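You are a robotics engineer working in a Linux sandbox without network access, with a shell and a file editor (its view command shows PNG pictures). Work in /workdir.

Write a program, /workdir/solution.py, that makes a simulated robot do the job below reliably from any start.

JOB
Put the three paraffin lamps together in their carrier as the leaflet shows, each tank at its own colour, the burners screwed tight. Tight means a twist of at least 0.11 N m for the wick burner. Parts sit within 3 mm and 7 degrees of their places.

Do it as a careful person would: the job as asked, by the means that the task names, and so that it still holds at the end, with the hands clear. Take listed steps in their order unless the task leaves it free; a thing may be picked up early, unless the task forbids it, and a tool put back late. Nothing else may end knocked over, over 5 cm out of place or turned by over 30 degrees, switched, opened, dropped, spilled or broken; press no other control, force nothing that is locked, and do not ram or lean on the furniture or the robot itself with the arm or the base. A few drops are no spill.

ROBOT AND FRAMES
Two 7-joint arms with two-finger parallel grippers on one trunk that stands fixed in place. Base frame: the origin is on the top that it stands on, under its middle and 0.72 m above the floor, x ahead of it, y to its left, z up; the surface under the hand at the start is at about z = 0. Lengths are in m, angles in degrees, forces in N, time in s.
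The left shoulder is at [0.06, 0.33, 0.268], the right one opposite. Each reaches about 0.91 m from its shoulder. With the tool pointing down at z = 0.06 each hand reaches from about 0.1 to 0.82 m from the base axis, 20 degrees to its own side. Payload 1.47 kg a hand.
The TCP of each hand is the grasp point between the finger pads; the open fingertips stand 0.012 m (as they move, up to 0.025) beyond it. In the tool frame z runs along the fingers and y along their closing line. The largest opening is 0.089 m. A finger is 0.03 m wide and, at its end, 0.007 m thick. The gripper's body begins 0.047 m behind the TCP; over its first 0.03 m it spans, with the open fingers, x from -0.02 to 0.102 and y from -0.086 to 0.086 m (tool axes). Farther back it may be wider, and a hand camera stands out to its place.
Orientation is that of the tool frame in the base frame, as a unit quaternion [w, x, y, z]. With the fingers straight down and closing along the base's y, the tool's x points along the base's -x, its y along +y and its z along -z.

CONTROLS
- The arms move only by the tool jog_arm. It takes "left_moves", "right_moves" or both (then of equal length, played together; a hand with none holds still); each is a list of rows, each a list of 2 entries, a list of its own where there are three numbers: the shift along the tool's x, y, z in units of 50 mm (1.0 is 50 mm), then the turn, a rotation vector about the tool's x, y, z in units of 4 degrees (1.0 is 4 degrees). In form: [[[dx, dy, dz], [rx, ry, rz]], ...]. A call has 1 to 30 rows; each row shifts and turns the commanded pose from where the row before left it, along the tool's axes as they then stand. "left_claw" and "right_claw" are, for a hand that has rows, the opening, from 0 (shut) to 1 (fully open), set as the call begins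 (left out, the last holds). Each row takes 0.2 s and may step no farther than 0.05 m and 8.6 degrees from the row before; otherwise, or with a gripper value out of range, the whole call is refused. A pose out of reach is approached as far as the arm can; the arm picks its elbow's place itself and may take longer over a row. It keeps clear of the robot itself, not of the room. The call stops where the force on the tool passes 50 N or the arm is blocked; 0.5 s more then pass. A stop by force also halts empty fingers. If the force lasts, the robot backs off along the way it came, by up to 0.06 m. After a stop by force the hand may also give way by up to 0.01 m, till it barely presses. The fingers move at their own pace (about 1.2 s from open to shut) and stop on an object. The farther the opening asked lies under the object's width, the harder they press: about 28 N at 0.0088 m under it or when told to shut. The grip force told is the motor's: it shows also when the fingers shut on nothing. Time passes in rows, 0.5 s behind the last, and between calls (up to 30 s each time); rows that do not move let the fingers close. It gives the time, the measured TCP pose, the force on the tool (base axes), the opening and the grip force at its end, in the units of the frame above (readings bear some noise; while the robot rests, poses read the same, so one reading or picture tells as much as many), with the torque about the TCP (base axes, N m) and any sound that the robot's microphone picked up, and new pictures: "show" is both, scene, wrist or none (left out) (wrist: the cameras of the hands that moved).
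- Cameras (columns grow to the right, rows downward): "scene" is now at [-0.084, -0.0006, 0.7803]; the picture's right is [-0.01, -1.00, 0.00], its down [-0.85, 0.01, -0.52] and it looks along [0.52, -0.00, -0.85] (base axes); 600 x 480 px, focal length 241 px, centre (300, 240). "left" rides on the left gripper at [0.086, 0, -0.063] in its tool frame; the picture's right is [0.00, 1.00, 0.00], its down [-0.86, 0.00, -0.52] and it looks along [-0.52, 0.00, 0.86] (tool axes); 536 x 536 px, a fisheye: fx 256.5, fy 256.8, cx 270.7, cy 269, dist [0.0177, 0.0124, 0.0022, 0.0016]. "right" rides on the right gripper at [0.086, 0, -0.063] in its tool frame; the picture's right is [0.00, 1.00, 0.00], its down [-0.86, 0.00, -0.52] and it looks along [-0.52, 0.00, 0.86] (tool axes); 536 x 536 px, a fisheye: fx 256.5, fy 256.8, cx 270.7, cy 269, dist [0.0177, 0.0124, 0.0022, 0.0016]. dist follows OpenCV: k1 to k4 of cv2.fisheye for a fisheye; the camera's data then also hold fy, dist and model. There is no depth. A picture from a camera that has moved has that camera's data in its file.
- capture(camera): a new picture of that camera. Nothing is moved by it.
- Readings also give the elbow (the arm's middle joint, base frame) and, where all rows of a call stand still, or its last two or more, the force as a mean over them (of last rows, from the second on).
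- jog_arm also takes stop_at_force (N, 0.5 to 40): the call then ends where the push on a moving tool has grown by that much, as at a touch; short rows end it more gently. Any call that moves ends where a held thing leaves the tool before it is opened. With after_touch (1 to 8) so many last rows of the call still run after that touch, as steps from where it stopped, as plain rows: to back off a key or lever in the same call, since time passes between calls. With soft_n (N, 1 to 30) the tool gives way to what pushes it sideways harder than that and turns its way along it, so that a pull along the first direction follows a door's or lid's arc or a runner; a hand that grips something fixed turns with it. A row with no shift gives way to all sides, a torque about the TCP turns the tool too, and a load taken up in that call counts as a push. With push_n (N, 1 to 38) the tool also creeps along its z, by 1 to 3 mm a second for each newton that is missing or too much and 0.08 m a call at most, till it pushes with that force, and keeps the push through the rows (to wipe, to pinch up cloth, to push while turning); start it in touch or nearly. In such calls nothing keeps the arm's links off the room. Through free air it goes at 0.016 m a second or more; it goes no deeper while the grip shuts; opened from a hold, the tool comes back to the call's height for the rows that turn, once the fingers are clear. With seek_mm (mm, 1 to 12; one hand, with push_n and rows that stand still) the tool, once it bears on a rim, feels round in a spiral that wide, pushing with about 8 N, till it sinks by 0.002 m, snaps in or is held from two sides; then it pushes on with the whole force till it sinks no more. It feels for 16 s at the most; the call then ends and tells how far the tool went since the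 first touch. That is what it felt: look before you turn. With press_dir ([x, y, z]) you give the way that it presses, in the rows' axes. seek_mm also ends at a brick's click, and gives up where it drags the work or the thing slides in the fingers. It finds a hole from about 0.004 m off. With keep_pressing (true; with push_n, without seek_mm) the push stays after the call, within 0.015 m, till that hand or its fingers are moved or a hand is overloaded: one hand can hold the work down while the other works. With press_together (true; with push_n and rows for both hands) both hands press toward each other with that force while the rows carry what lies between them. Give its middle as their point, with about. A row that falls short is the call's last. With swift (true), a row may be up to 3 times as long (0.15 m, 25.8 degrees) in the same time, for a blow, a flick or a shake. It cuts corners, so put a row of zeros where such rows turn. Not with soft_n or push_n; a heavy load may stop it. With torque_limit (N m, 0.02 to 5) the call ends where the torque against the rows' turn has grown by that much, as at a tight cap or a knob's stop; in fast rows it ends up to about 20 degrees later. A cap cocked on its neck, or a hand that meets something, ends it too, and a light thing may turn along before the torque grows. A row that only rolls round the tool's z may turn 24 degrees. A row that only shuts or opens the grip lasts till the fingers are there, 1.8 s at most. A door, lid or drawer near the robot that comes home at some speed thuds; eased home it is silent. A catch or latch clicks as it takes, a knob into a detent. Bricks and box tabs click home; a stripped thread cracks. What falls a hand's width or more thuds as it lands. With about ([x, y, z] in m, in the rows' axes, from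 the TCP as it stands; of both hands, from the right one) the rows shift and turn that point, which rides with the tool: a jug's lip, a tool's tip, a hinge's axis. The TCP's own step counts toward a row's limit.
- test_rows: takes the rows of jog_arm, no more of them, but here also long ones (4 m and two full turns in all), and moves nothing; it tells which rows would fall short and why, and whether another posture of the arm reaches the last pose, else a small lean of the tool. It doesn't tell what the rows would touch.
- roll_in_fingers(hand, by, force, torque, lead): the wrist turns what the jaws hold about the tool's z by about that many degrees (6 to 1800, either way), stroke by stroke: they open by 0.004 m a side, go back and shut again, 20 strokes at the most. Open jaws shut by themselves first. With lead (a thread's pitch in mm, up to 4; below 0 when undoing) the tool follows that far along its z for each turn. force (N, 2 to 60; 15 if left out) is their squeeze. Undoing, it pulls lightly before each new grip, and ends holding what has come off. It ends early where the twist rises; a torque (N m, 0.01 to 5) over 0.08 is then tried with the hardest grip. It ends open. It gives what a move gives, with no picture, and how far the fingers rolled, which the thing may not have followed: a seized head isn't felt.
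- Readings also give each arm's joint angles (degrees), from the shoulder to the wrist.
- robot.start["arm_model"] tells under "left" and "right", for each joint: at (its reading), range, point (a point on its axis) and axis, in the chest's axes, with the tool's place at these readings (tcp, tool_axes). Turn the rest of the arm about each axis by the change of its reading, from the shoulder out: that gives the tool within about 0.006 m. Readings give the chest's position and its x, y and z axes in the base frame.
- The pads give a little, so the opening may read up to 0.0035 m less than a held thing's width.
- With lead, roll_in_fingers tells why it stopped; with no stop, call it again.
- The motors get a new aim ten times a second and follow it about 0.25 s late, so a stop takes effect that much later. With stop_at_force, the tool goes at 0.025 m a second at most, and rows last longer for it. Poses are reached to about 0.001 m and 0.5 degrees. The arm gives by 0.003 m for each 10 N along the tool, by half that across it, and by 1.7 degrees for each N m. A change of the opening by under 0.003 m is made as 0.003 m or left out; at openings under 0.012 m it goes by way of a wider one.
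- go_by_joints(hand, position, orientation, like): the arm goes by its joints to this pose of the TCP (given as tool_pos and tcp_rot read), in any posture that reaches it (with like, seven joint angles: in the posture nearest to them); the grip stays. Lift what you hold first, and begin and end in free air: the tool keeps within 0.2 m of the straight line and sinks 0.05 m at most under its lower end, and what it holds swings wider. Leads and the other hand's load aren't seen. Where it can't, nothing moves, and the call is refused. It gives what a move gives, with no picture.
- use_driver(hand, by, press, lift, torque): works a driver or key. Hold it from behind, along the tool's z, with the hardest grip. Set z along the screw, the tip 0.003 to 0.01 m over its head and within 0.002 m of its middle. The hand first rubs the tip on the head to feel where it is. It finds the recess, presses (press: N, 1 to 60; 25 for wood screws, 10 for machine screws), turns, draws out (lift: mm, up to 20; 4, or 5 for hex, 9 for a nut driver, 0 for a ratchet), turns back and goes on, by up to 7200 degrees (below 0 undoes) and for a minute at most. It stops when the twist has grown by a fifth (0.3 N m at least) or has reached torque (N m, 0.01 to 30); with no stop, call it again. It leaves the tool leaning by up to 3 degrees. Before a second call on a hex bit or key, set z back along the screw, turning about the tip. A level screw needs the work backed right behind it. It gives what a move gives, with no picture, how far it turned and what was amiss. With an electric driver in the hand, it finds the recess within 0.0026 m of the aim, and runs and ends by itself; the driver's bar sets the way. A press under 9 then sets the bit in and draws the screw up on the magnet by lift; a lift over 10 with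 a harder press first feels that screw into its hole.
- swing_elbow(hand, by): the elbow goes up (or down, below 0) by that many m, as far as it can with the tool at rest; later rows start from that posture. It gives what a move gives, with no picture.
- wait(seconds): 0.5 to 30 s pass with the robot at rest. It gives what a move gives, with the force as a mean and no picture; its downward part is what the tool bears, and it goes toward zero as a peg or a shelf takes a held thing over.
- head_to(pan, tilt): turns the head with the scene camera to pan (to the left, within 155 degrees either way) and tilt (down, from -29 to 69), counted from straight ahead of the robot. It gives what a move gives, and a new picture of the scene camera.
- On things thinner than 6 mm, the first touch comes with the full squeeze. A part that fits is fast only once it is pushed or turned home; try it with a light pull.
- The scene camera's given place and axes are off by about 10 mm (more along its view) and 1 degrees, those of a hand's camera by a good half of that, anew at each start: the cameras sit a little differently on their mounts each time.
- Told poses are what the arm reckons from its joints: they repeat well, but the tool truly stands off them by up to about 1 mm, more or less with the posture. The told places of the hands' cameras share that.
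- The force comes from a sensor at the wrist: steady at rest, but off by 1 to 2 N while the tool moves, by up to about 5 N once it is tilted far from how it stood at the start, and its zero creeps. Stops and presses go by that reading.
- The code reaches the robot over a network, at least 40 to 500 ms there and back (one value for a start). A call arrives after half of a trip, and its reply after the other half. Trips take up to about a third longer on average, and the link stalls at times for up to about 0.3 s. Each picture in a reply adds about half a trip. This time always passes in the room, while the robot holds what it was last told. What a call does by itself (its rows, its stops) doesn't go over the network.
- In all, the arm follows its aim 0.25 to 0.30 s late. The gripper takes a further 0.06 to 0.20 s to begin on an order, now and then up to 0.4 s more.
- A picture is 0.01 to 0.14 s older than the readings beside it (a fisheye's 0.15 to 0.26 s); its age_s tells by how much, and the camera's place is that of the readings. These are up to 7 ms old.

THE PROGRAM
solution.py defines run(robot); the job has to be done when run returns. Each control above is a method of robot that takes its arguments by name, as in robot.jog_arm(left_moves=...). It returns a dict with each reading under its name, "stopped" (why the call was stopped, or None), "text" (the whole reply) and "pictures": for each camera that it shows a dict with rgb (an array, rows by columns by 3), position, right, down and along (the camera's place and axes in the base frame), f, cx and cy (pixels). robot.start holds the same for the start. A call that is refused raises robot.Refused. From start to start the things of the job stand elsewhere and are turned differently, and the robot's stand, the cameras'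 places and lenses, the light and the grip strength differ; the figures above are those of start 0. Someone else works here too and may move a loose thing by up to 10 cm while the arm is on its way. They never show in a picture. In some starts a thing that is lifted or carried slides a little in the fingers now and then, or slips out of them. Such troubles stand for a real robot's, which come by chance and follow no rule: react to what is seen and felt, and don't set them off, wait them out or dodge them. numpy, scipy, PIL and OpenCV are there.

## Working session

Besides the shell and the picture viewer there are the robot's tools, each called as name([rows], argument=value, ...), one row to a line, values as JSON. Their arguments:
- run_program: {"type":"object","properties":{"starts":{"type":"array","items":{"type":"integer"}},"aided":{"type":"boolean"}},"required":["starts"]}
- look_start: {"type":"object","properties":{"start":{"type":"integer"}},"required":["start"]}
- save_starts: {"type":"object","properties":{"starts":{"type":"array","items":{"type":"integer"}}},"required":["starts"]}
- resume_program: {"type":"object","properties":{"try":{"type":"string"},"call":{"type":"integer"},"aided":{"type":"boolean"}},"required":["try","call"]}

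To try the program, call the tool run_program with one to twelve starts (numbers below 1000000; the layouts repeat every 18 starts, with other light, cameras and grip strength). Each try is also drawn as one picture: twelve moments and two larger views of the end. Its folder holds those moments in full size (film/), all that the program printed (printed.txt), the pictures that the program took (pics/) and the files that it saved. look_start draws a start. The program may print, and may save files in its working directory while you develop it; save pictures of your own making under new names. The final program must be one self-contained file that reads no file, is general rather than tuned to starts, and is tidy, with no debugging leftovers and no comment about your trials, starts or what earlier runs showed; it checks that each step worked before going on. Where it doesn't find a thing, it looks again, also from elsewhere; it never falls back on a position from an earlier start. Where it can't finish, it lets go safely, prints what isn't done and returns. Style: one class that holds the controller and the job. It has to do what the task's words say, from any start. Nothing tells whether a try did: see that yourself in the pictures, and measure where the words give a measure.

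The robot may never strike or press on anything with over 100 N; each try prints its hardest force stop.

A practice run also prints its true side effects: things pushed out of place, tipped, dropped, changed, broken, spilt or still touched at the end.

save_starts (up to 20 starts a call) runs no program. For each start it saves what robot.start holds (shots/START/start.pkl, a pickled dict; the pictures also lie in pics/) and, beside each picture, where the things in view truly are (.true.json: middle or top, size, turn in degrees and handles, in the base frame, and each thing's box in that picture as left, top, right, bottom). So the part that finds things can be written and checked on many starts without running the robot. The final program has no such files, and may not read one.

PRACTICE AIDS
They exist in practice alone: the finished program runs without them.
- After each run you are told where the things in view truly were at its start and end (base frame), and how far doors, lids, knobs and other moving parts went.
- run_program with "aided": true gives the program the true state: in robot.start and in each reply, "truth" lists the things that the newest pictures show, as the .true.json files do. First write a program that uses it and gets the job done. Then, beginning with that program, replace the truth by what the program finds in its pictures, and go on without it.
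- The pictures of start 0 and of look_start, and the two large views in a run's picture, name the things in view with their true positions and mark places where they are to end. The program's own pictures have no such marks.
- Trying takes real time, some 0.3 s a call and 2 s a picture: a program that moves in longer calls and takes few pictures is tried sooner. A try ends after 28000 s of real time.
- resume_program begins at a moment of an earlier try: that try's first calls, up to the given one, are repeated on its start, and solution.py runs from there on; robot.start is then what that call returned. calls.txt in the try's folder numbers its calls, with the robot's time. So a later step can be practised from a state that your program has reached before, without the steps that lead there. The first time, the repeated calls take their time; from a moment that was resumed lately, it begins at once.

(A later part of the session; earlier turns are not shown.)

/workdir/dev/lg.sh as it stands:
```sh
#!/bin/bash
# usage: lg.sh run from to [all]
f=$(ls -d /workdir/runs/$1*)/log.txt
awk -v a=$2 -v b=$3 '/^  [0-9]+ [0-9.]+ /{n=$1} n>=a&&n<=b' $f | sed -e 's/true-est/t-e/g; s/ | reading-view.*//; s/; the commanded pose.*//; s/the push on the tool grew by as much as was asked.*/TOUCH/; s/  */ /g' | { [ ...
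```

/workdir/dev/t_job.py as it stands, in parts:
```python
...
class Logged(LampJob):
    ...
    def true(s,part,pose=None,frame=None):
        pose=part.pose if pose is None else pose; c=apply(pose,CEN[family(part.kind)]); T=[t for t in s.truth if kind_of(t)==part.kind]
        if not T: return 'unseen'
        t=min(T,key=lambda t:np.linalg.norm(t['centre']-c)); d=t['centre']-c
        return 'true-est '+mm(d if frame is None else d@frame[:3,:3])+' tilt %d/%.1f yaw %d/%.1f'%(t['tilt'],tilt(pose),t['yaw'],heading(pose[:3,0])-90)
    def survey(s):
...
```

```bash
cd /workdir; for d in runs/018*; do echo $d; awk '/^HELD chimney/{h=$0} /^BASE/{b=$0} /^LOWER chimney/{print b "|" h "|" $0}' $d/log.txt | sed -E 's/BASE ([a-z]+) tank True [^l]*like ([0-9.]+) true-est (\[[^]]*\]).*\|HELD chimney prior: true-est (\[[^]]*\]) tilt ([0-9/.]+).*moved (\[[^]]*\]) foot (\[[^]]*\]) like ([0-9.]+).*\|LOWER chimney/\1 base\3 prior\4 \5 moved\6 \8/; s/yaw.*//; s/true-est/te/' ; done | cut -c1-200
```

```text
runs/018_start103
red base[0.4 -0.3 -0.0] prior[-0.6 -0.6 -0.3] 0/0.2 moved[0.4 0.0 -0.6] 0.44 gap 0.8 off [1.3 0.1] te [0.6 -0.4 -0.8] tilt 0/0.2 
green base[1.5 -0.3 -0.0] prior[-0.5 0.5 -0.1] 1/0.1 moved[0.3 -0.0 -0.7] 0.42 gap 18.9 off [-0.8 0.4] te [0.6 0.4 -0.9] tilt 1/0.0 
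green base[1.8 -0.1 -0.0] prior[-1.3 0.2 0.1] 1/0.1 moved[0.4 0.0 -0.2] 0.44 gap 1.1 off [0.1 0.0] te [0.9 1.0 -1.1] tilt 1/0.0 
green base[1.8 -0.1 -0.0] prior[2.9 -1.1 -0.8] 1/0.2 moved[1.2 0.1 -0.1] 0.54 gap -1.0 off [0.4 -0.8] te [-0.4 -0.4 1.0] tilt 1/0.2 
blue base[0.6 0.6 -0.0] prior[-0.7 -0.8 -1.1] 0/0.3 moved[-0.3 0.0 -0.8] 0.47 gap 18.2 off [0.6 0.6] te [-0.4 1.1 -0.2] tilt 1/0.3 
blue base[0.4 0.8 -0.0] prior[0.0 -1.1 -0.1] 0/0.3 moved[0.1 0.0 -0.4] 0.45 gap 19.1 off [0.5 1.0] te [0.3 0.8 -1.2] tilt 1/0.2 
blue base[0.4 1.0 -0.0] prior[-0.3 -0.6 0.9] 1/0.2 moved[0.1 -0.0 0.1] 0.44 gap 19.1 off [0.9 -0.5] te [-0.1 1.3 -1.1] tilt 1/0.2 
blue base[0.3 1.2 -0.0] prior[-0.4 -0.5 0.7] 1/0.3 moved[0.0 -0.0 -0.0] 0.44 gap 1.2 off [0.3 1.4] te [-0.7 1.2 -1.2] tilt 1/0.2 
runs/018_start72
red base[2.0 -0.6 0.0] prior[-3.1 -0.3 -0.6] 1/0.1 moved[-1.0 -0.1 -1.5] 0.42 gap 20.1 off [-0.3 -0.3] te [0.6 0.6 -2.1] tilt 1/0.1 
red base[2.7 -0.5 0.0] prior[-1.8 -0.1 0.6] 1/0.2 moved[0.1 -0.1 -0.5] 0.42 gap 2.5 off [1.3 -0.7] te [-0.2 0.8 -2.5] tilt 0/0.4 
green base[1.6 0.1 0.0] prior[-3.4 0.1 -0.7] 1/0.1 moved[-0.9 -0.1 -1.3] 0.38 gap 1.9 off [-0.2 -0.0] te [1.1 0.2 -1.9] tilt 0/0.0 
blue base[1.5 0.1 -0.0] prior[-2.7 -0.5 -0.6] 0/0.1 moved[-1.2 -0.1 -1.6] 0.43 gap 19.4 off [-0.5 0.6] te [-0.1 0.6 -1.4] tilt 1/0.5 
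blue base[2.3 -0.1 -0.0] prior[-1.5 -0.7 0.4] 1/0.4 moved[-0.2 -0.0 -0.1] 0.40 gap 20.2 off [0.4 0.5] te [-0.7 0.4 -2.2] tilt 0/0.1 
blue base[2.9 -0.3 -0.0] prior[-1.1 -0.4 0.6] 0/0.1 moved[-0.2 -0.0 0.1] 0.41 gap 19.7 off [0.7 -0.6] te [-0.3 0.0 -1.7] tilt 1/0.3 
blue base[3.8 -0.4 -0.0] prior[-1.7 -0.8 0.4] 1/0.1 moved[0.1 -0.0 0.0] 0.42 gap 15.1 off [-0.3 0.3] te [2.1 0.5 -1.2] tilt 4/0.3 
blue base[4.4 -0.4 -0.0] prior[-4.4 -0.4 0.2] 4/0.5 moved[1.3 -0.0 0.2] 0.39 gap 2.2 off [0.4 -0.2] te [2.2 0.8 -1.2] tilt 2/0.1 
runs/018_start73
red base[-0.2 -1.4 -0.0] prior[1.1 0.5 -0.2] 0/0.1 moved[0.2 -0.0 -0.4] 0.53 gap 0.9 off [0.2 0.3] te [1.0 -0.6 -0.9] tilt 0/0.1 
green base[0.5 0.0 -0.0] prior[0.7 0.9 -0.2] 0/0.2 moved[0.1 -0.0 -0.4] 0.53 gap 0.9 off [0.6 0.9] te [0.2 -0.5 -0.9] tilt 0/0.4 
blue base[-0.7 -0.0 -0.0] prior[-0.4 -1.4 -0.4] 0/0.1 moved[0.2 0.0 -0.7] 0.66 gap 18.5 off [1.3 0.8] te [0.3 -1.7 -0.5] tilt 0/0.1 
blue base[-0.4 -0.3 -0.0] prior[-0.1 -0.9 0.9] 1/0.1 moved[0.2 0.0 -0.3] 0.64 gap 1.3 off [0.7 0.5] te [0.3 -1.8 -1.3] tilt 1/0.1 
runs/018_start75
red base[0.0 -0.0 -0.0] prior[1.2 0.2 -0.7] 1/0.3 moved[0.4 0.0 -0.3] 0.47 gap 18.4 off [-0.7 -0.3] te [-0.0 0.1 -0.4] tilt 1/0.3 
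red base[0.4 -0.1 -0.0] prior[0.9 -0.4 0.2] 1/0.2 moved[0.3 0.0 -0.2] 0.51 gap 1.0 off [-0.4 0.4] te [1.0 -0.5 -1.0] tilt 1/0.2 
green base[-0.7 -0.9 -0.0] prior[0.3 0.1 0.1] 0/0.2 moved[0.9 0.0 0.7] 0.49 gap -0.9 off [1.2 -0.5] te [-0.4 -0.4 0.9] tilt 0/0.2 
blue base[0.4 -0.6 0.0] prior[0.7 -0.1 -1.0] 0/0.2 moved[0.3 0.0 -0.8] 0.44 gap 0.9 off [-0.1 0.2] te [0.7 0.1 -0.9] tilt 0/0.2 
runs/018_start78
red base[0.2 -0.4 -0.0] prior[-0.6 -0.9 -0.7] 1/0.1 moved[-0.0 -0.0 -0.8] 0.55 gap 0.5 off [0.6 -0.1] te [0.1 0.8 -0.5] tilt 1/0.3 
green base[-0.3 -0.0 -0.0] prior[0.4 -1.3 0.5] 1/0.2 moved[0.5 -0.0 -0.2] 0.52 gap 19.0 off [0.3 0.0] te [-0.4 0.9 -1.1] tilt 0/0.2 
green base[-0.2 0.1 -0.0] prior[0.4 -0.8 0.6] 0/0.2 moved[0.4 -0.0 -0.3] 0.50 gap 18.5 off [-0.2 0.9] te [0.2 1.2 -0.6] tilt 1/0.2 
green base[0.0 0.4 -0.0] prior[0.1 -0.4 0.8] 1/0.2 moved[0.2 0.0 -0.2] 0.52 gap 1.8 off [0.2 -0.1] te [0.1 1.3 -0.8] tilt 1/0.2 
blue base[-0.4 0.6 -0.0] prior[0.6 0.4 -0.4] 1/0.2 moved[0.2 0.0 0.1] 0.46 gap 17.8 off [0.3 -0.8] te [-0.5 0.3 0.2] tilt 1/0.2 
blue base[-0.2 0.5 -0.0] prior[0.4 -0.3 -0.7] 1/0.2 moved[0.2 0.0 -0.1] 0.46 gap 0.4 off [-0.1 0.2] te [-0.9 0.6 -0.4] tilt 1/0.3 
runs/018_start79
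red base[1.6 0.5 -0.0] prior[-0.6 -0.9 0.2] 0/0.0 moved[0.3 -0.0 -0.5] 0.53 gap 0.9 off [0.3 0.4] te [-0.4 1.1 -0.9] tilt 1/0.1 
green base[1.8 0.3 -0.0] prior[1.3 0.4 -0.4] 0/0.3 moved[0.7 -0.1 -0.2] 0.67 gap 0.5 off [0.6 0.8] te [0.6 -0.3 -0.5] tilt 0/0.3 
blue base[0.0 0.5 -0.1] prior[1.1 -0.0 -0.1] 0/0.1 moved[-0.1 -0.0 -0.4] 0.74 gap 0.7 off [0.9 0.2] te [-0.6 0.2 -0.8] tilt 0/0.1 
runs/018_start82
red base[0.6 -1.1 0.0] prior[1.4 -0.5 -0.0] 1/0.2 moved[-0.3 0.1 -0.2] 0.47 gap 18.5 off [0.1 -0.1] te [1.0 -0.1 -0.5] tilt 1/0.2 
red base[1.0 -1.0 0.0] prior[1.6 -0.4 -0.6] 1/0.2 moved[-0.0 0.0 0.0] 0.49 gap 0.4 off [-0.1 0.1] te [0.2 -0.3 -0.4] tilt 0/0.3 
green base[-0.0 -0.4 0.0] prior[0.7 0.1 -0.9] 1/0.2 moved[-0.3 0.0 -0.3] 0.44 gap 0.4 off [0.2 0.6] te [-0.1 -0.0 -0.4] tilt 0/0.2 
blue base[0.4 0.3 0.0] prior[0.6 -1.6 -0.4] 1/0.1 moved[-1.0 0.1 -0.2] 0.45 gap 0.5 off [0.3 0.1] te [0.4 -0.7 -0.5] tilt 1/0.1 
runs/018_start84
red base[-1.7 -0.9 -0.0] prior[0.4 -1.0 0.2] 1/0.1 moved[1.2 0.1 0.7] 0.39 gap -0.1 off [-0.1 0.7] te [0.7 -1.5 0.0] tilt 1/0.0 
green base[-0.8 0.1 -0.1] prior[-0.5 0.1 -0.4] 0/0.3 moved[0.8 0.0 0.4] 0.48 gap -0.8 off [1.7 0.1] te [-0.8 0.1 0.7] tilt 0/0.5 
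blue base[-2.3 0.0 -0.0] prior[0.0 -1.7 0.5] 1/0.2 moved[-0.4 0.1 -0.8] 0.64 gap 1.5 off [0.4 0.4] te [-1.4 -0.3 -1.6] tilt 1/0.1 
runs/018_start87
red base[-0.9 -0.7 -0.0] prior[1.2 0.4 -1.3] 0/0.1 moved[0.5 0.0 -0.6] 0.50 gap 0.4 off [-0.3 -0.6] te [0.7 -0.1 -0.5] tilt 0/0.2 
green base[-0.6 -0.2 -0.0] prior[1.2 -0.2 -0.6] 1/0.2 moved[0.3 0.1 -0.4] 0.48 gap 18.0 off [0.1 0.2] te [0.4 -0.4 -0.0] tilt 0/0.2 
green base[-0.6 0.1 -0.0] prior[0.8 0.5 -0.3] 0/0.3 moved[0.5 0.1 -0.6] 0.48 gap 18.4 off [0.3 0.5] te [1.1 0.5 -0.4] tilt 0/0.3 
green base[-0.5 0.2 -0.0] prior[-0.4 0.2 0.6] 0/0.4 moved[0.5 0.1 -0.6] 0.49 gap 19.4 off [0.6 0.6] te [0.9 0.4 -1.4] tilt 1/0.2 
green base[-0.7 0.2 -0.0] prior[-0.4 0.2 0.6] 1/0.3 moved[0.4 0.0 -0.5] 0.50 gap 2.0 off [-0.1 0.4] te [0.5 1.1 -2.0] tilt 0/0.2 
blue base[0.1 -0.1 -0.0] prior[-0.8 0.5 -0.1] 1/0.1 moved[-0.5 -0.0 -0.7] 0.77 gap 18.1 off [0.4 -0.2] te [-0.1 -0.0 -0.1] tilt 1/0.2 
blue base[0.8 -0.2 -0.0] prior[-0.5 0.9 -0.3] 1/0.2 moved[0.3 -0.0 -0.1] 0.76 gap 0.8 off [-0.3 0.5] te [0.3 0.2 -0.8] tilt 1/0.2 
runs/018_start88
runs/018_start89
red base[-0.6 -1.6 -0.0] prior[1.5 0.3 -0.4] 0/0.0 moved[0.4 -0.0 -0.2] 0.53 gap 0.7 off [-0.4 -0.7] te [0.0 0.1 -0.7] tilt 0/0.1 
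green base[-0.5 -0.3 0.0] prior[1.7 0.2 -0.4] 1/0.1 moved[0.1 0.0 0.1] 0.42 gap 18.3 off [0.3 1.1] te [0.5 -0.2 -0.3] tilt 1/0.3 
green base[-0.7 -0.4 0.0] prior[1.6 -0.2 -0.3] 1/0.4 moved[-0.1 0.0 -0.1] 0.42 gap 18.6 off [0.2 0.2] te [0.3 -0.7 -0.6] tilt 1/0.1 
green base[-0.5 -0.2 0.0] prior[1.4 -0.5 -0.4] 1/0.1 moved[0.2 0.0 -0.2] 0.40 gap 18.4 off [0.6 0.8] te [0.2 0.1 -0.4] tilt 1/0.3 
green base[-0.5 -0.3 0.0] prior[0.9 -0.6 0.2] 1/0.4 moved[0.1 0.0 -0.2] 0.41 gap 18.1 off [0.9 -0.0] te [0.1 -0.1 -0.1] tilt 0/0.2 
green base[-0.5 -0.1 0.0] prior[0.6 -0.0 0.2] 0/0.2 moved[0.3 0.0 -0.2] 0.41 gap 18.7 off [0.4 0.9] te [0.3 0.3 -0.7] tilt 1/0.4 
green base[-0.7 -0.3 0.0] prior[1.1 0.4 0.6] 1/0.4 moved[0.3 -0.0 -0.2] 0.41 gap 1.3 off [0.0 -0.6] te [-0.2 0.2 -1.3] tilt 1/0.3 
green base[-0.7 -0.3 0.0] prior[1.6 1.0 0.4] 2/0.2 moved[0.5 -0.1 -0.1] 0.60 gap 0.0 off [0.6 -0.0] te [-0.3 -0.9 -0.0] tilt 1/0.4 
blue base[-0.2 -1.0 -0.0] prior[1.2 -0.5 0.3] 1/0.2 moved[-0.1 0.0 0.4] 0.48 gap 17.7 off [0.9 0.7] te [-0.7 -0.4 0.3] tilt 0/0.3 
blue base[-0.1 -1.2 -0.0] prior[0.9 -0.3 0.1] 0/0.4 moved[0.0 -0.0 -0.1] 0.48 gap 0.5 off [0.0 1.0] te [-0.0 -1.0 -0.5] tilt 0/0.4 
blue base[-0.5 -1.0 -0.0] prior[2.1 -0.1 0.1] 0/0.1 moved[0.8 -0.0 -0.0] 0.46 gap 0.3 off [-0.3 -0.4] te [0.2 -0.6 -0.3] tilt 0/0.1 
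blue base[0.4 0.1 -0.0] prior[1.5 0.4 -0.4] 0/0.2 moved[0.3 0.0 0.2] 0.51 gap 18.2 off [0.2 1.7] te [0.3 -0.3 -0.2] tilt 1/0.5 
blue base[0.9 0.3 -0.0] prior[1.0 -0.3 -0.2] 1/0.5 moved[0.1 0.0 -0.0] 0.51 gap 18.2 off [0.9 -0.0] te [-0.5 0.2 -0.2] tilt 1/0.3 
blue base[0.8 0.3 -0.0] prior[1.0 -0.1 -0.4] 1/0.3 moved[-0.0 0.0 -0.0] 0.51 gap 0.1 off [-0.4 -0.8] te [0.3 -0.2 -0.1] tilt 0/0.3 
runs/018_start99
red base[1.2 -0.9 0.0] prior[1.7 -1.7 0.3] 1/0.1 moved[0.6 -0.0 -0.2] 0.48 gap 18.3 off [-0.4 0.2] te [0.9 -0.1 -0.3] tilt 1/0.1 
red base[1.1 -0.7 0.0] prior[0.4 -1.2 0.6] 1/0.1 moved[0.3 -0.0 -0.2] 0.48 gap 19.0 off [0.6 0.7] te [0.2 0.6 -1.0] tilt 1/0.4 
red base[1.0 -0.4 0.0] prior[0.7 -1.3 0.0] 1/0.4 moved[0.1 -0.0 -0.3] 0.49 gap 19.0 off [-0.7 0.8] te [0.9 -0.4 -1.0] tilt 1/0.2 
red base[1.0 -0.1 0.0] prior[1.3 -1.1 1.0] 1/0.4 moved[0.2 -0.0 -0.0] 0.48 gap 19.1 off [0.2 0.3] te [1.0 -0.3 -1.1] tilt 1/0.1 
red base[1.1 0.1 0.0] prior[0.6 -1.0 0.9] 1/0.2 moved[0.1 -0.0 -0.1] 0.47 gap 19.0 off [0.2 1.2] te [0.9 0.3 -1.0] tilt 0/0.4 
red base[0.7 0.4 0.0] prior[0.7 -1.0 0.9] 0/0.3 moved[0.0 -0.0 -0.1] 0.48 gap 1.3 off [1.0 1.1] te [0.2 0.6 -1.3] tilt 0/0.4 
green base[0.8 -0.2 0.0] prior[1.5 -1.2 -0.3] 1/0.2 moved[1.0 -0.0 -0.4] 0.43 gap 18.4 off [0.9 0.8] te [0.3 0.2 -0.4] tilt 1/0.3 
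green base[0.9 -0.1 0.0] prior[0.4 -1.6 0.5] 1/0.3 moved[0.4 -0.0 -0.4] 0.43 gap 1.4 off [0.1 -0.2] te [0.3 1.1 -1.4] tilt 1/0.2 
blue base[1.2 -0.5 0.0] prior[-0.3 -1.9 -0.4] 1/0.2 moved[0.3 0.0 -0.6] 0.46 gap 18.5 off [1.2 -0.2] te [0.7 0.6 -0.5] tilt 1/0.4 
blue base[1.3 -0.4 0.0] prior[0.1 -1.0 0.2] 1/0.3 moved[0.1 -0.0 -0.2] 0.48 gap 18.9 off [0.9 -0.3] te [0.8 0.7 -0.9] tilt 1/0.4 
blue base[1.2 -0.1 0.0] prior[0.5 -1.1 1.2] 1/0.3 moved[0.2 -0.0 -0.1] 0.47 gap 1.8 off [1.2 -0.1] te [0.6 0.5 -0.7] tilt 1/0.4 
```

```bash
cd /workdir; W=175 dev/lg.sh 018_start87 296 334 all | grep -v go_b | cut -c1-175; for d in runs/018*; do echo $d; grep -E '^(LOWER reflector|TIPPED|HELD reflector|\*\* RETAKE.*refl)' $d/log.txt | grep -v HELD | sed 's/true-est/te/; s/yaw.*//; s/LOWER reflector//' | tr '\n' '|'; echo; done | cut -c1-900
```

```text
 296 927.7 jog_ r [0.2896, -0.2809, 0.1212] [10, -42, 3, 170, 2, 52, 100] w 0.0032 F [0.1, 0.3, -0.1] {'right_claw': 0.0} 
 297 929.0 jog_ r [0.2896, -0.2809, 0.1211] [10, -42, 3, 170, 2, 52, 100] w 0.0127 F [0.2, 0.4, -0.5] {'right_claw': 0.148} 
 298 930.5 jog_ r [0.2894, -0.2812, 0.1817] [9, -49, 3, 163, 2, 65, 100] w 0.0127 F [0.5, 0.6, -0.7] 
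 300 933.5 jog_ r [0.2009, -0.0891, 0.2228] [52, -39, 7, 151, 5, 68, 55] w 0.0127 F [0.3, 0.4, -0.6] {'show': 'wrist'} 
BASE red tank True [0.3 0.3 0.0]<0.0 0.0 0.0> like 0.41 t-e [0.3 -0.8 -0.0] tilt 0/0.0 yaw -89/-89.5
TIPPED True t-e [3.6 0.0 -0.5] tilt 5/0.0 yaw 91/-89.5
** tipped 300
TAKEOFF red False
 302 937.1 jog_ r [0.2452, -0.1096, 0.2227] [49, -37, 1, 150, 1, 66, 109] w 0.0127 F [0.2, 0.5, -0.6] {'show': 'wrist'} 
BASE green tank True [0.5 0.5 -0.0]<0.0 0.0 0.0> like 0.56 t-e [-0.9 -0.7 -0.0] tilt 0/0.0 yaw -90/-90.1
TIPPED False t-e [0.4 0.4 0.5] tilt 0/0.0 yaw -90/-90.1
 304 939.9 jog_ r [0.2891, -0.1946, 0.223] [34, -42, -3, 153, -2, 69, 122] w 0.0127 F [0.3, 0.5, -0.5] {'show': 'wrist'} 
BASE blue tank True [0.7 0.6 0.0]<0.0 0.0 0.0> like 0.46 t-e [-1.0 0.6 -0.0] tilt 0/0.0 yaw -90/-89.8
TIPPED False t-e [0.3 -0.5 0.5] tilt 1/0.0 yaw -90/-89.8
** RETAKE 304 red reflector
 306 943.5 jog_ r [0.2872, -0.0882, 0.1984] [38, -26, 8, 146, 4, 59, 133] w 0.026 F [0.3, 0.3, -0.4] {'show': 'wrist', 'right_claw': 0.292} 
BASE red tank True [0.7 0.3 0.0]<0.0 0.0 -0.1> like 0.29 t-e [-0.4 -1.1 -0.0] tilt 0/0.0 yaw -89/-89.6
 307 947.1 jog_ r [0.2882, -0.0878, 0.1386] [37, -19, 9, 152, 4, 47, 133] w 0.026 F [0.3, 0.5, -0.5] {'stop_at_force': 8} 
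 308 948.7 jog_ r [0.2882, -0.0877, 0.1387] [37, -20, 9, 152, 4, 47, 133] w 0.0029 F [0.4, 0.5, -0.5] {'right_claw': 0.0} 
GRASP True 0.0029 [0.0 0.0 0.2]<0.0 -0.1 0.0> t-e [1.3 0.3 17.5] tilt 1/0.1 yaw 90/-89.9
 309 949.8 jog_ r [0.2881, -0.0871, 0.1425] [38, -20, 9, 152, 4, 48, 133] w 0.0029 F [0.3, 0.4, -1.1] 
 310 952.1 jog_ r [0.2886, -0.0883, 0.1387] [37, -19, 9, 152, 4, 48, 133] w 0.0029 F [0.1, 0.2, 0.0] {'stop_at_force': 5} stopped in row 7 (right hand): the force on the tool 
LOWER reflector gap 0.0 off [-0.2 -0.5] t-e [-0.3 -0.7 -17.5] tilt 1/0.5 yaw 90/-89.9
 311 953.9 jog_ r [0.2876, -0.0879, 0.1387] [37, -19, 9, 152, 5, 48, 133] w 0.0127 F [0.3, 0.3, -0.6] {'right_claw': 0.145} 
 312 955.4 jog_ r [0.2877, -0.088, 0.1985] [37, -25, 9, 146, 5, 60, 132] w 0.0127 F [0.5, 0.0, -0.7] 
 314 957.9 jog_ r [0.2437, -0.0128, 0.2231] [45, -20, 13, 138, 5, 62, 115] w 0.0127 F [0.5, 0.5, -0.6] {'show': 'wrist'} 
BASE red tank True [0.0 -0.5 0.0]<0.0 0.0 0.0> like 0.51 t-e [-0.4 -0.7 -0.0] tilt 0/0.0 yaw -89/-89.6
TIPPED True t-e [2.9 -0.8 -0.5] tilt 5/0.0 yaw 91/-89.6
** tipped 314
TAKEOFF red False
 316 960.7 jog_ r [0.2888, -0.0981, 0.2228] [38, -28, 7, 144, 4, 64, 132] w 0.0127 F [0.3, 0.4, -0.7] {'show': 'wrist'} 
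BASE green tank True [0.0 -0.1 0.0]<0.0 0.0 0.0> like 0.57 t-e [-0.9 -0.6 -0.0] tilt 0/0.0 yaw -90/-90.0
TIPPED False t-e [0.4 0.4 0.5] tilt 0/0.0 yaw -90/-90.0
 318 963.7 jog_ r [0.3328, -0.2053, 0.2228] [24, -34, 1, 148, 1, 66, 144] w 0.0127 F [0.3, 0.5, -0.5] {'show': 'wrist'} 
BASE blue tank True [0.1 0.1 0.0]<0.0 0.0 -0.0> like 0.43 t-e [-1.1 0.5 -0.0] tilt 0/0.0 yaw -90/-89.8
TIPPED False t-e [0.2 -0.6 0.5] tilt 1/0.0 yaw -90/-89.8
** RETAKE 318 red reflector
 320 967.1 jog_ r [0.2882, -0.088, 0.1985] [39, -25, 7, 146, 3, 59, 133] w 0.026 F [0.2, 0.4, -0.6] {'show': 'wrist', 'right_claw': 0.292} 
BASE red tank True [-0.1 0.2 0.0]<0.0 0.0 -0.1> like 0.29 t-e [-0.4 -0.9 -0.0] tilt 0/0.0 yaw -89/-89.7
 321 970.6 jog_ r [0.2878, -0.088, 0.1381] [38, -19, 8, 152, 4, 47, 134] w 0.026 F [0.1, 0.5, -0.5] {'stop_at_force': 8} 
 322 972.3 jog_ r [0.288, -0.0881, 0.1381] [38, -20, 8, 152, 4, 47, 134] w 0.0029 F [0.2, 0.5, -0.5] {'right_claw': 0.0} 
GRASP True 0.0029 [-0.1 0.0 -0.4]<0.0 -0.1 0.0> t-e [1.0 0.1 17.5] tilt 1/0.1 yaw 90/-89.8
 323 973.4 jog_ r [0.2878, -0.0881, 0.1425] [38, -20, 8, 152, 4, 48, 134] w 0.0029 F [0.3, 0.4, -1.1] 
 324 975.6 jog_ r [0.2885, -0.088, 0.1384] [38, -19, 8, 152, 4, 47, 133] w 0.0029 F [0.0, 0.2, 0.0] {'stop_at_force': 5} stopped in row 7 (right hand): the force on the tool c
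LOWER reflector gap 0.3 off [-0.1 0.1] t-e [-0.2 -1.1 -17.8] tilt 1/0.4 yaw 91/-89.4
 325 977.1 jog_ r [0.2885, -0.088, 0.1383] [38, -19, 8, 152, 4, 48, 133] w 0.0127 F [0.1, 0.3, -0.6] {'right_claw': 0.145} 
 326 978.5 jog_ r [0.2875, -0.0885, 0.1985] [38, -26, 8, 146, 4, 59, 132] w 0.0127 F [0.3, 0.6, -0.9] 
 328 981.2 jog_ r [0.2441, -0.0135, 0.2226] [46, -20, 12, 138, 5, 62, 116] w 0.0127 F [0.2, 0.4, -0.7] {'show': 'wrist'} 
BASE red tank True [0.1 -0.3 0.0]<0.0 0.0 0.1> like 0.50 t-e [-0.5 -0.5 -0.0] tilt 0/0.0 yaw -89/-89.6
TIPPED True t-e [2.8 0.3 -0.5] tilt 5/0.0 yaw 91/-89.6
** tipped 328
TAKEOFF red False
 330 984.1 jog_ r [0.2883, -0.0982, 0.2227] [38, -28, 6, 144, 3, 64, 132] w 0.0127 F [0.3, 0.5, -0.4] {'show': 'wrist'} 
BASE green tank True [0.3 0.1 -0.0]<0.0 0.0 0.0> like 0.57 t-e [-1.1 -0.7 -0.0] tilt 0/0.0 yaw -90/-90.0
TIPPED False t-e [0.2 0.3 0.5] tilt 0/0.0 yaw -90/-90.0
 332 987.0 jog_ r [0.3332, -0.2054, 0.223] [22, -34, 2, 148, 1, 66, 143] w 0.0127 F [0.2, 0.4, -0.6] {'show': 'wrist'} 
BASE blue tank True [0.2 0.1 0.0]<0.0 0.0 0.0> like 0.37 t-e [-1.3 0.4 -0.0] tilt 0/0.0 yaw -90/-89.8
TIPPED False t-e [-0.0 -0.7 0.5] tilt 1/0.0 yaw -90/-89.8
** RETAKE 332 red reflector
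 334 990.1 jog_ r [0.2879, -0.0883, 0.1982] [40, -25, 7, 146, 3, 59, 134] w 0.026 F [0.2, 0.4, -0.7] {'show': 'wrist', 'right_claw': 0.292} 
BASE red tank True [-0.2 0.3 0.0]<0.0 0.0 -0.0> like 0.30 t-e [-0.2 -0.8 -0.0] tilt 0/0.0 yaw -89/-89.6
runs/018_start103
 gap -0.4 off [0.1 -0.3] te [0.1 0.0 0.9] tilt 0/0.2 | gap -0.1 off [0.4 0.6] te [0.2 0.4 0.6] tilt 0/0.5 | gap -0.1 off [0.5 0.0] te [0.1 0.0 0.6] tilt 0/0.2 |TIPPED False te [0.7 0.8 0.5] tilt 0/0.0 |TIPPED False te [-0.8 0.4 0.5] tilt 1/0.0 |TIPPED False te [0.4 -0.0 0.5] tilt 0/0.0 |TIPPED False te [0.6 0.7 0.5] tilt 0/0.0 |TIPPED False te [0.1 0.6 0.5] tilt 0/0.0 |TIPPED False te [-1.3 0.3 0.5] tilt 0/0.0 |
runs/018_start72
 gap 15.7 off [0.4 -0.9] te [0.4 1.0 -0.2] tilt 1/0.5 | gap 15.7 off [0.4 -0.6] te [0.8 1.0 -0.2] tilt 1/0.3 | gap 18.1 off [-0.4 0.5] te [0.6 0.2 0.4] tilt 1/0.4 | gap 0.1 off [0.7 1.7] te [0.7 0.6 0.4] tilt 0/0.1 | gap 0.2 off [0.2 -0.0] te [0.5 -0.2 0.3] tilt 0/0.0 | gap -0.0 off [0.5 -0.5] te [-0.1 -0.5 0.5] tilt 0/0.1 |TIPPED False te [2.4 0.4 0.5] tilt 1/0.0 |TIPPED True te [3.5 0.3 -0.5] tilt 5/0.0 |TIPPED False te [-0.0 0.5 0.5] tilt 0/0.0 |** RETAKE 340 green reflector| gap -0.1 off [0.9 0.4] te [0.6 -0.5 -17.4] tilt 0/0.2 |TIPPED False te [2.4 0.7 0.5] tilt 1/0.0 |TIPPED False te [2.3 0.1 0.5] tilt 1/0.0 |TIPPED False te [-0.1 0.9 0.5] tilt 0/0.0 |TIPPED False te [2.6 0.7 0.5] tilt 1/0.0 |TIPPED False te [2.2 0.1 0.5] tilt 1/0.0 |TIPPED False te [2.5 0.4 0.5] tilt 0/0.0 |
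runs/018_start73
 gap -0.1 off [-0.3 0.2] te [1.6 -0.4 0.6] tilt 1/0.4 | gap 0.0 off [0.8 0.6] te [1.1 0.1 0.4] tilt 0/0.4 | gap -0.0 off [0.3 0.2] te [0.1 -0.0 0.5] tilt 0/0.0 |TIPPED False te [-0.1 -0.3 0.5] tilt 0/0.0 |TIPPED False te [0.2 0.0 0.5] tilt 0/0.0 |TIPPED False te [-0.2 0.4 0.5] tilt 1/0.0 |TIPPED False te [0.1 -0.2 0.5] tilt 0/0.0 |TIPPED False te [0.8 -0.1 0.5] tilt 0/0.0 |TIPPED False te [0.0 0.2 0.5] tilt 1/0.0 |
runs/018_start75
 gap -0.2 off [0.7 -0.3] te [0.0 1.0 0.7] tilt 0/0.1 | gap 0.4 off [-0.6 0.9] te [-0.2 0.4 0.1] tilt 0/0.2 | gap -0.1 off [0.4 -0.2] te [-0.4 0.1 0.6] tilt 1/0.5 |TIPPED False te [-0.1 -1.7 0.5] tilt 0/0.0 |TIPPED False te [-1.7 -0.0 0.5] tilt 0/0.0 |TIPPED False te [-0.1 0.0 0.5] tilt 0/0.0 |TIPPED False te [0.2 -0.6 0.5] tilt 0/0.0 |TIPPED False te [-2.2 0.1 0.5] tilt 0/0.0 |TIPPED False te [-0.4 0.7 0.5] tilt 0/0.0 |
runs/018_start78
 gap 4.9 off [0.4 -0.0] te [-0.3 0.2 -4.4] tilt 1/0.0 | gap -0.3 off [0.3 -0.3] te [0.4 0.1 0.8] tilt 0/0.1 | gap -0.3 off [0.8 0.3] te [0.5 -0.5 0.8] tilt 0/0.2 |TIPPED False te [0.1 0.3 0.5] tilt 0/0.0 |TIPPED False te [-0.0 0.5 0.5] tilt 0/0.0 |TIPPED False te [-0.1 -0.5 0.5] tilt 0/0.0 |TIPPED False te [-0.5 0.0 0.5] tilt 0/0.0 |TIPPED False te [-0.3 0.6 0.5] tilt 0/0.0 |TIPPED False te [-1.4 -0.2 0.5] tilt 0/0.0 |
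runs/018_start79
 gap 23.8 off [-0.1 -0.2] te [-0.2 1.4 -7.3] tilt 2/0.1 | gap 7.5 off [0.0 -1.2] te [-0.0 1.5 -7.0] tilt 2/0.2 | gap 0.1 off [0.8 0.9] te [0.0 0.8 0.4] tilt 0/0.1 | gap 0.1 off [0.8 0.9] te [0.6 -0.0 0.3] tilt 0/0.1 |TIPPED False te [0.4 1.8 0.5] tilt 0/0.0 |TIPPED True te [-2.3 1.6 -0.5] tilt 5/0.0 |TIPPED False te [-0.2 1.2 0.4] tilt 1/0.0 |** RETAKE 302 green reflector| gap 0.1 off [0.1 -0.0] te [-0.0 1.6 -17.6] tilt 0/0.2 |TIPPED False te [0.3 1.6 0.5] tilt 0/0.0 |TIPPED False te [-0.3 1.6 0.5] tilt 0/0.0 |TIPPED False te [-0.3 1.2 0.4] tilt 1/0.0 |TIPPED False te [0.1 1.5 0.5] tilt 0/0.0 |TIPPED False te [-0.4 1.2 0.5] tilt 0/0.0 |TIPPED False te [-1.7 0.7 0.4] tilt 1/0.0 |
runs/018_start82
 gap -0.2 off [1.0 -0.3] te [0.1 -0.7 0.7] tilt 0/0.3 | gap -0.3 off [0.2 0.8] te [-0.5 -0.1 0.9] tilt 0/0.0 | gap 0.0 off [0.6 0.4] te [0.0 0.3 0.5] tilt 0/0.2 |TIPPED False te [0.8 -1.0 0.5] tilt 0/0.0 |TIPPED False te [-1.7 0.1 0.5] tilt 2/0.0 |TIPPED False te [0.0 0.2 0.5] tilt 0/0.0 |TIPPED False te [0.7 -0.7 0.5] tilt 0/0.0 |TIPPED False te [-1.8 0.1 0.5] tilt 2/0.0 |TIPPED False te [0.2 0.2 0.5] tilt 0/0.0 |
runs/018_start84
 gap 4.5 off [-0.7 -0.0] te [-0.6 -1.1 -4.0] tilt 1/0.1 | gap 6.7 off [0.7 -0.8] te [-0.8 0.3 -6.3] tilt 0/0.5 | gap -0.2 off [-0.1 -0.5] te [-0.2 0.5 0.6] tilt 0/0.1 |TIPPED True te [0.7 -0.6 -0.5] tilt 4/0.0 |TIPPED False te [-1.1 -0.3 0.4] tilt 0/0.0 |TIPPED False te [-1.3 0.4 0.5] tilt 1/0.0 |** RETAKE 334 red reflector| gap 0.1 off [-0.4 0.5] te [-0.2 -1.6 -17.6] tilt 0/0.2 |TIPPED False te [-1.9 -0.1 0.5] tilt 0/0.0 |TIPPED False te [-1.1 -0.4 0.4] tilt 0/0.0 |TIPPED False te [-1.2 0.3 0.5] tilt 1/0.0 |TIPPED False te [-2.1 -0.8 0.5] tilt 0/0.0 |TIPPED False te [-1.2 0.0 0.4] tilt 0/0.0 |TIPPED False te [-0.7 0.2 0.5] tilt 1/0.0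 |
runs/018_start87
 gap 0.0 off [1.8 0.8] te [0.3 -0.5 0.5] tilt 0/0.2 | gap 0.2 off [0.5 0.2] te [0.4 0.6 0.3] tilt 0/0.1 | gap 0.1 off [0.4 0.2] te [-0.6 -0.1 0.4] tilt 0/0.2 |TIPPED True te [3.6 0.0 -0.5] tilt 5/0.0 |TIPPED False te [0.4 0.4 0.5] tilt 0/0.0 |TIPPED False te [0.3 -0.5 0.5] tilt 1/0.0 |** RETAKE 304 red reflector| gap 0.0 off [-0.2 -0.5] te [-0.3 -0.7 -17.5] tilt 1/0.5 |TIPPED True te [2.9 -0.8 -0.5] tilt 5/0.0 |TIPPED False te [0.4 0.4 0.5] tilt 0/0.0 |TIPPED False te [0.2 -0.6 0.5] tilt 1/0.0 |** RETAKE 318 red reflector| gap 0.3 off [-0.1 0.1] te [-0.2 -1.1 -17.8] tilt 1/0.4 |TIPPED True te [2.8 0.3 -0.5] tilt 5/0.0 |TIPPED False te [0.2 0.3 0.5] tilt 0/0.0 |TIPPED False te [-0.0 -0.7 0.5] tilt 1/0.0 |** RETAKE 332 red reflector| gap -0.3 off [-0.3 -0.0] te [0.4 -1.0 -17.2] tilt 0/0.1 |TIPPED False te [0.3 0.5 0.5] tilt 0/0.0 |TIPPED False te [-0.0 -0.6 0.5] tilt 1/0.0 |TIPPED False te
runs/018_start88

runs/018_start89
 gap -0.4 off [0.3 0.5] te [-0.3 -0.2 0.8] tilt 0/0.1 | gap 0.0 off [0.7 -0.5] te [-0.7 -0.5 0.5] tilt 0/0.6 | gap 0.1 off [0.8 -0.2] te [-0.7 -1.5 0.4] tilt 0/0.4 |TIPPED False te [-0.5 -0.4 0.5] tilt 0/0.0 |TIPPED False te [-0.7 -1.0 0.5] tilt 0/0.0 |TIPPED False te [1.9 -1.0 0.5] tilt 2/0.0 |TIPPED False te [-0.4 -0.1 0.5] tilt 0/0.0 |TIPPED False te [-0.5 -0.2 0.5] tilt 0/0.0 |TIPPED True te [2.8 -1.0 -0.5] tilt 5/0.0 |** RETAKE 484 blue reflector| gap -0.2 off [1.1 0.3] te [-0.4 -0.5 -17.3] tilt 0/0.4 |TIPPED False te [-0.6 -0.2 0.5] tilt 0/0.0 |TIPPED False te [-0.4 -0.0 0.5] tilt 0/0.0 |TIPPED True te [2.6 -0.1 -0.5] tilt 5/0.0 |** RETAKE 499 blue reflector| gap -0.1 off [1.0 0.4] te [-0.5 -0.4 -17.4] tilt 0/0.4 |TIPPED False te [-0.9 0.1 0.5] tilt 0/0.0 |TIPPED False te [-0.6 0.0 0.5] tilt 0/0.0 |TIPPED False te [0.1 -0.3 0.5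] tilt 0/0.0 |TIPPED False te [-0.7 0.1 0.5] tilt 0/0.0
runs/018_start99
 gap -0.2 off [-0.1 0.5] te [0.5 -1.6 0.7] tilt 0/0.3 | gap -0.2 off [1.0 0.7] te [0.9 -1.4 0.7] tilt 0/0.1 | gap -0.0 off [0.9 0.4] te [0.6 -0.8 0.6] tilt 0/0.2 |TIPPED False te [1.2 -0.9 0.5] tilt 0/0.0 |TIPPED False te [0.9 -1.4 0.5] tilt 0/0.0 |TIPPED False te [0.1 -1.0 0.5] tilt 1/0.0 |TIPPED False te [0.9 -1.0 0.5] tilt 0/0.0 |TIPPED False te [1.2 -1.7 0.5] tilt 0/0.0 |TIPPED False te [-0.0 -1.0 0.5] tilt 0/0.0 |
```

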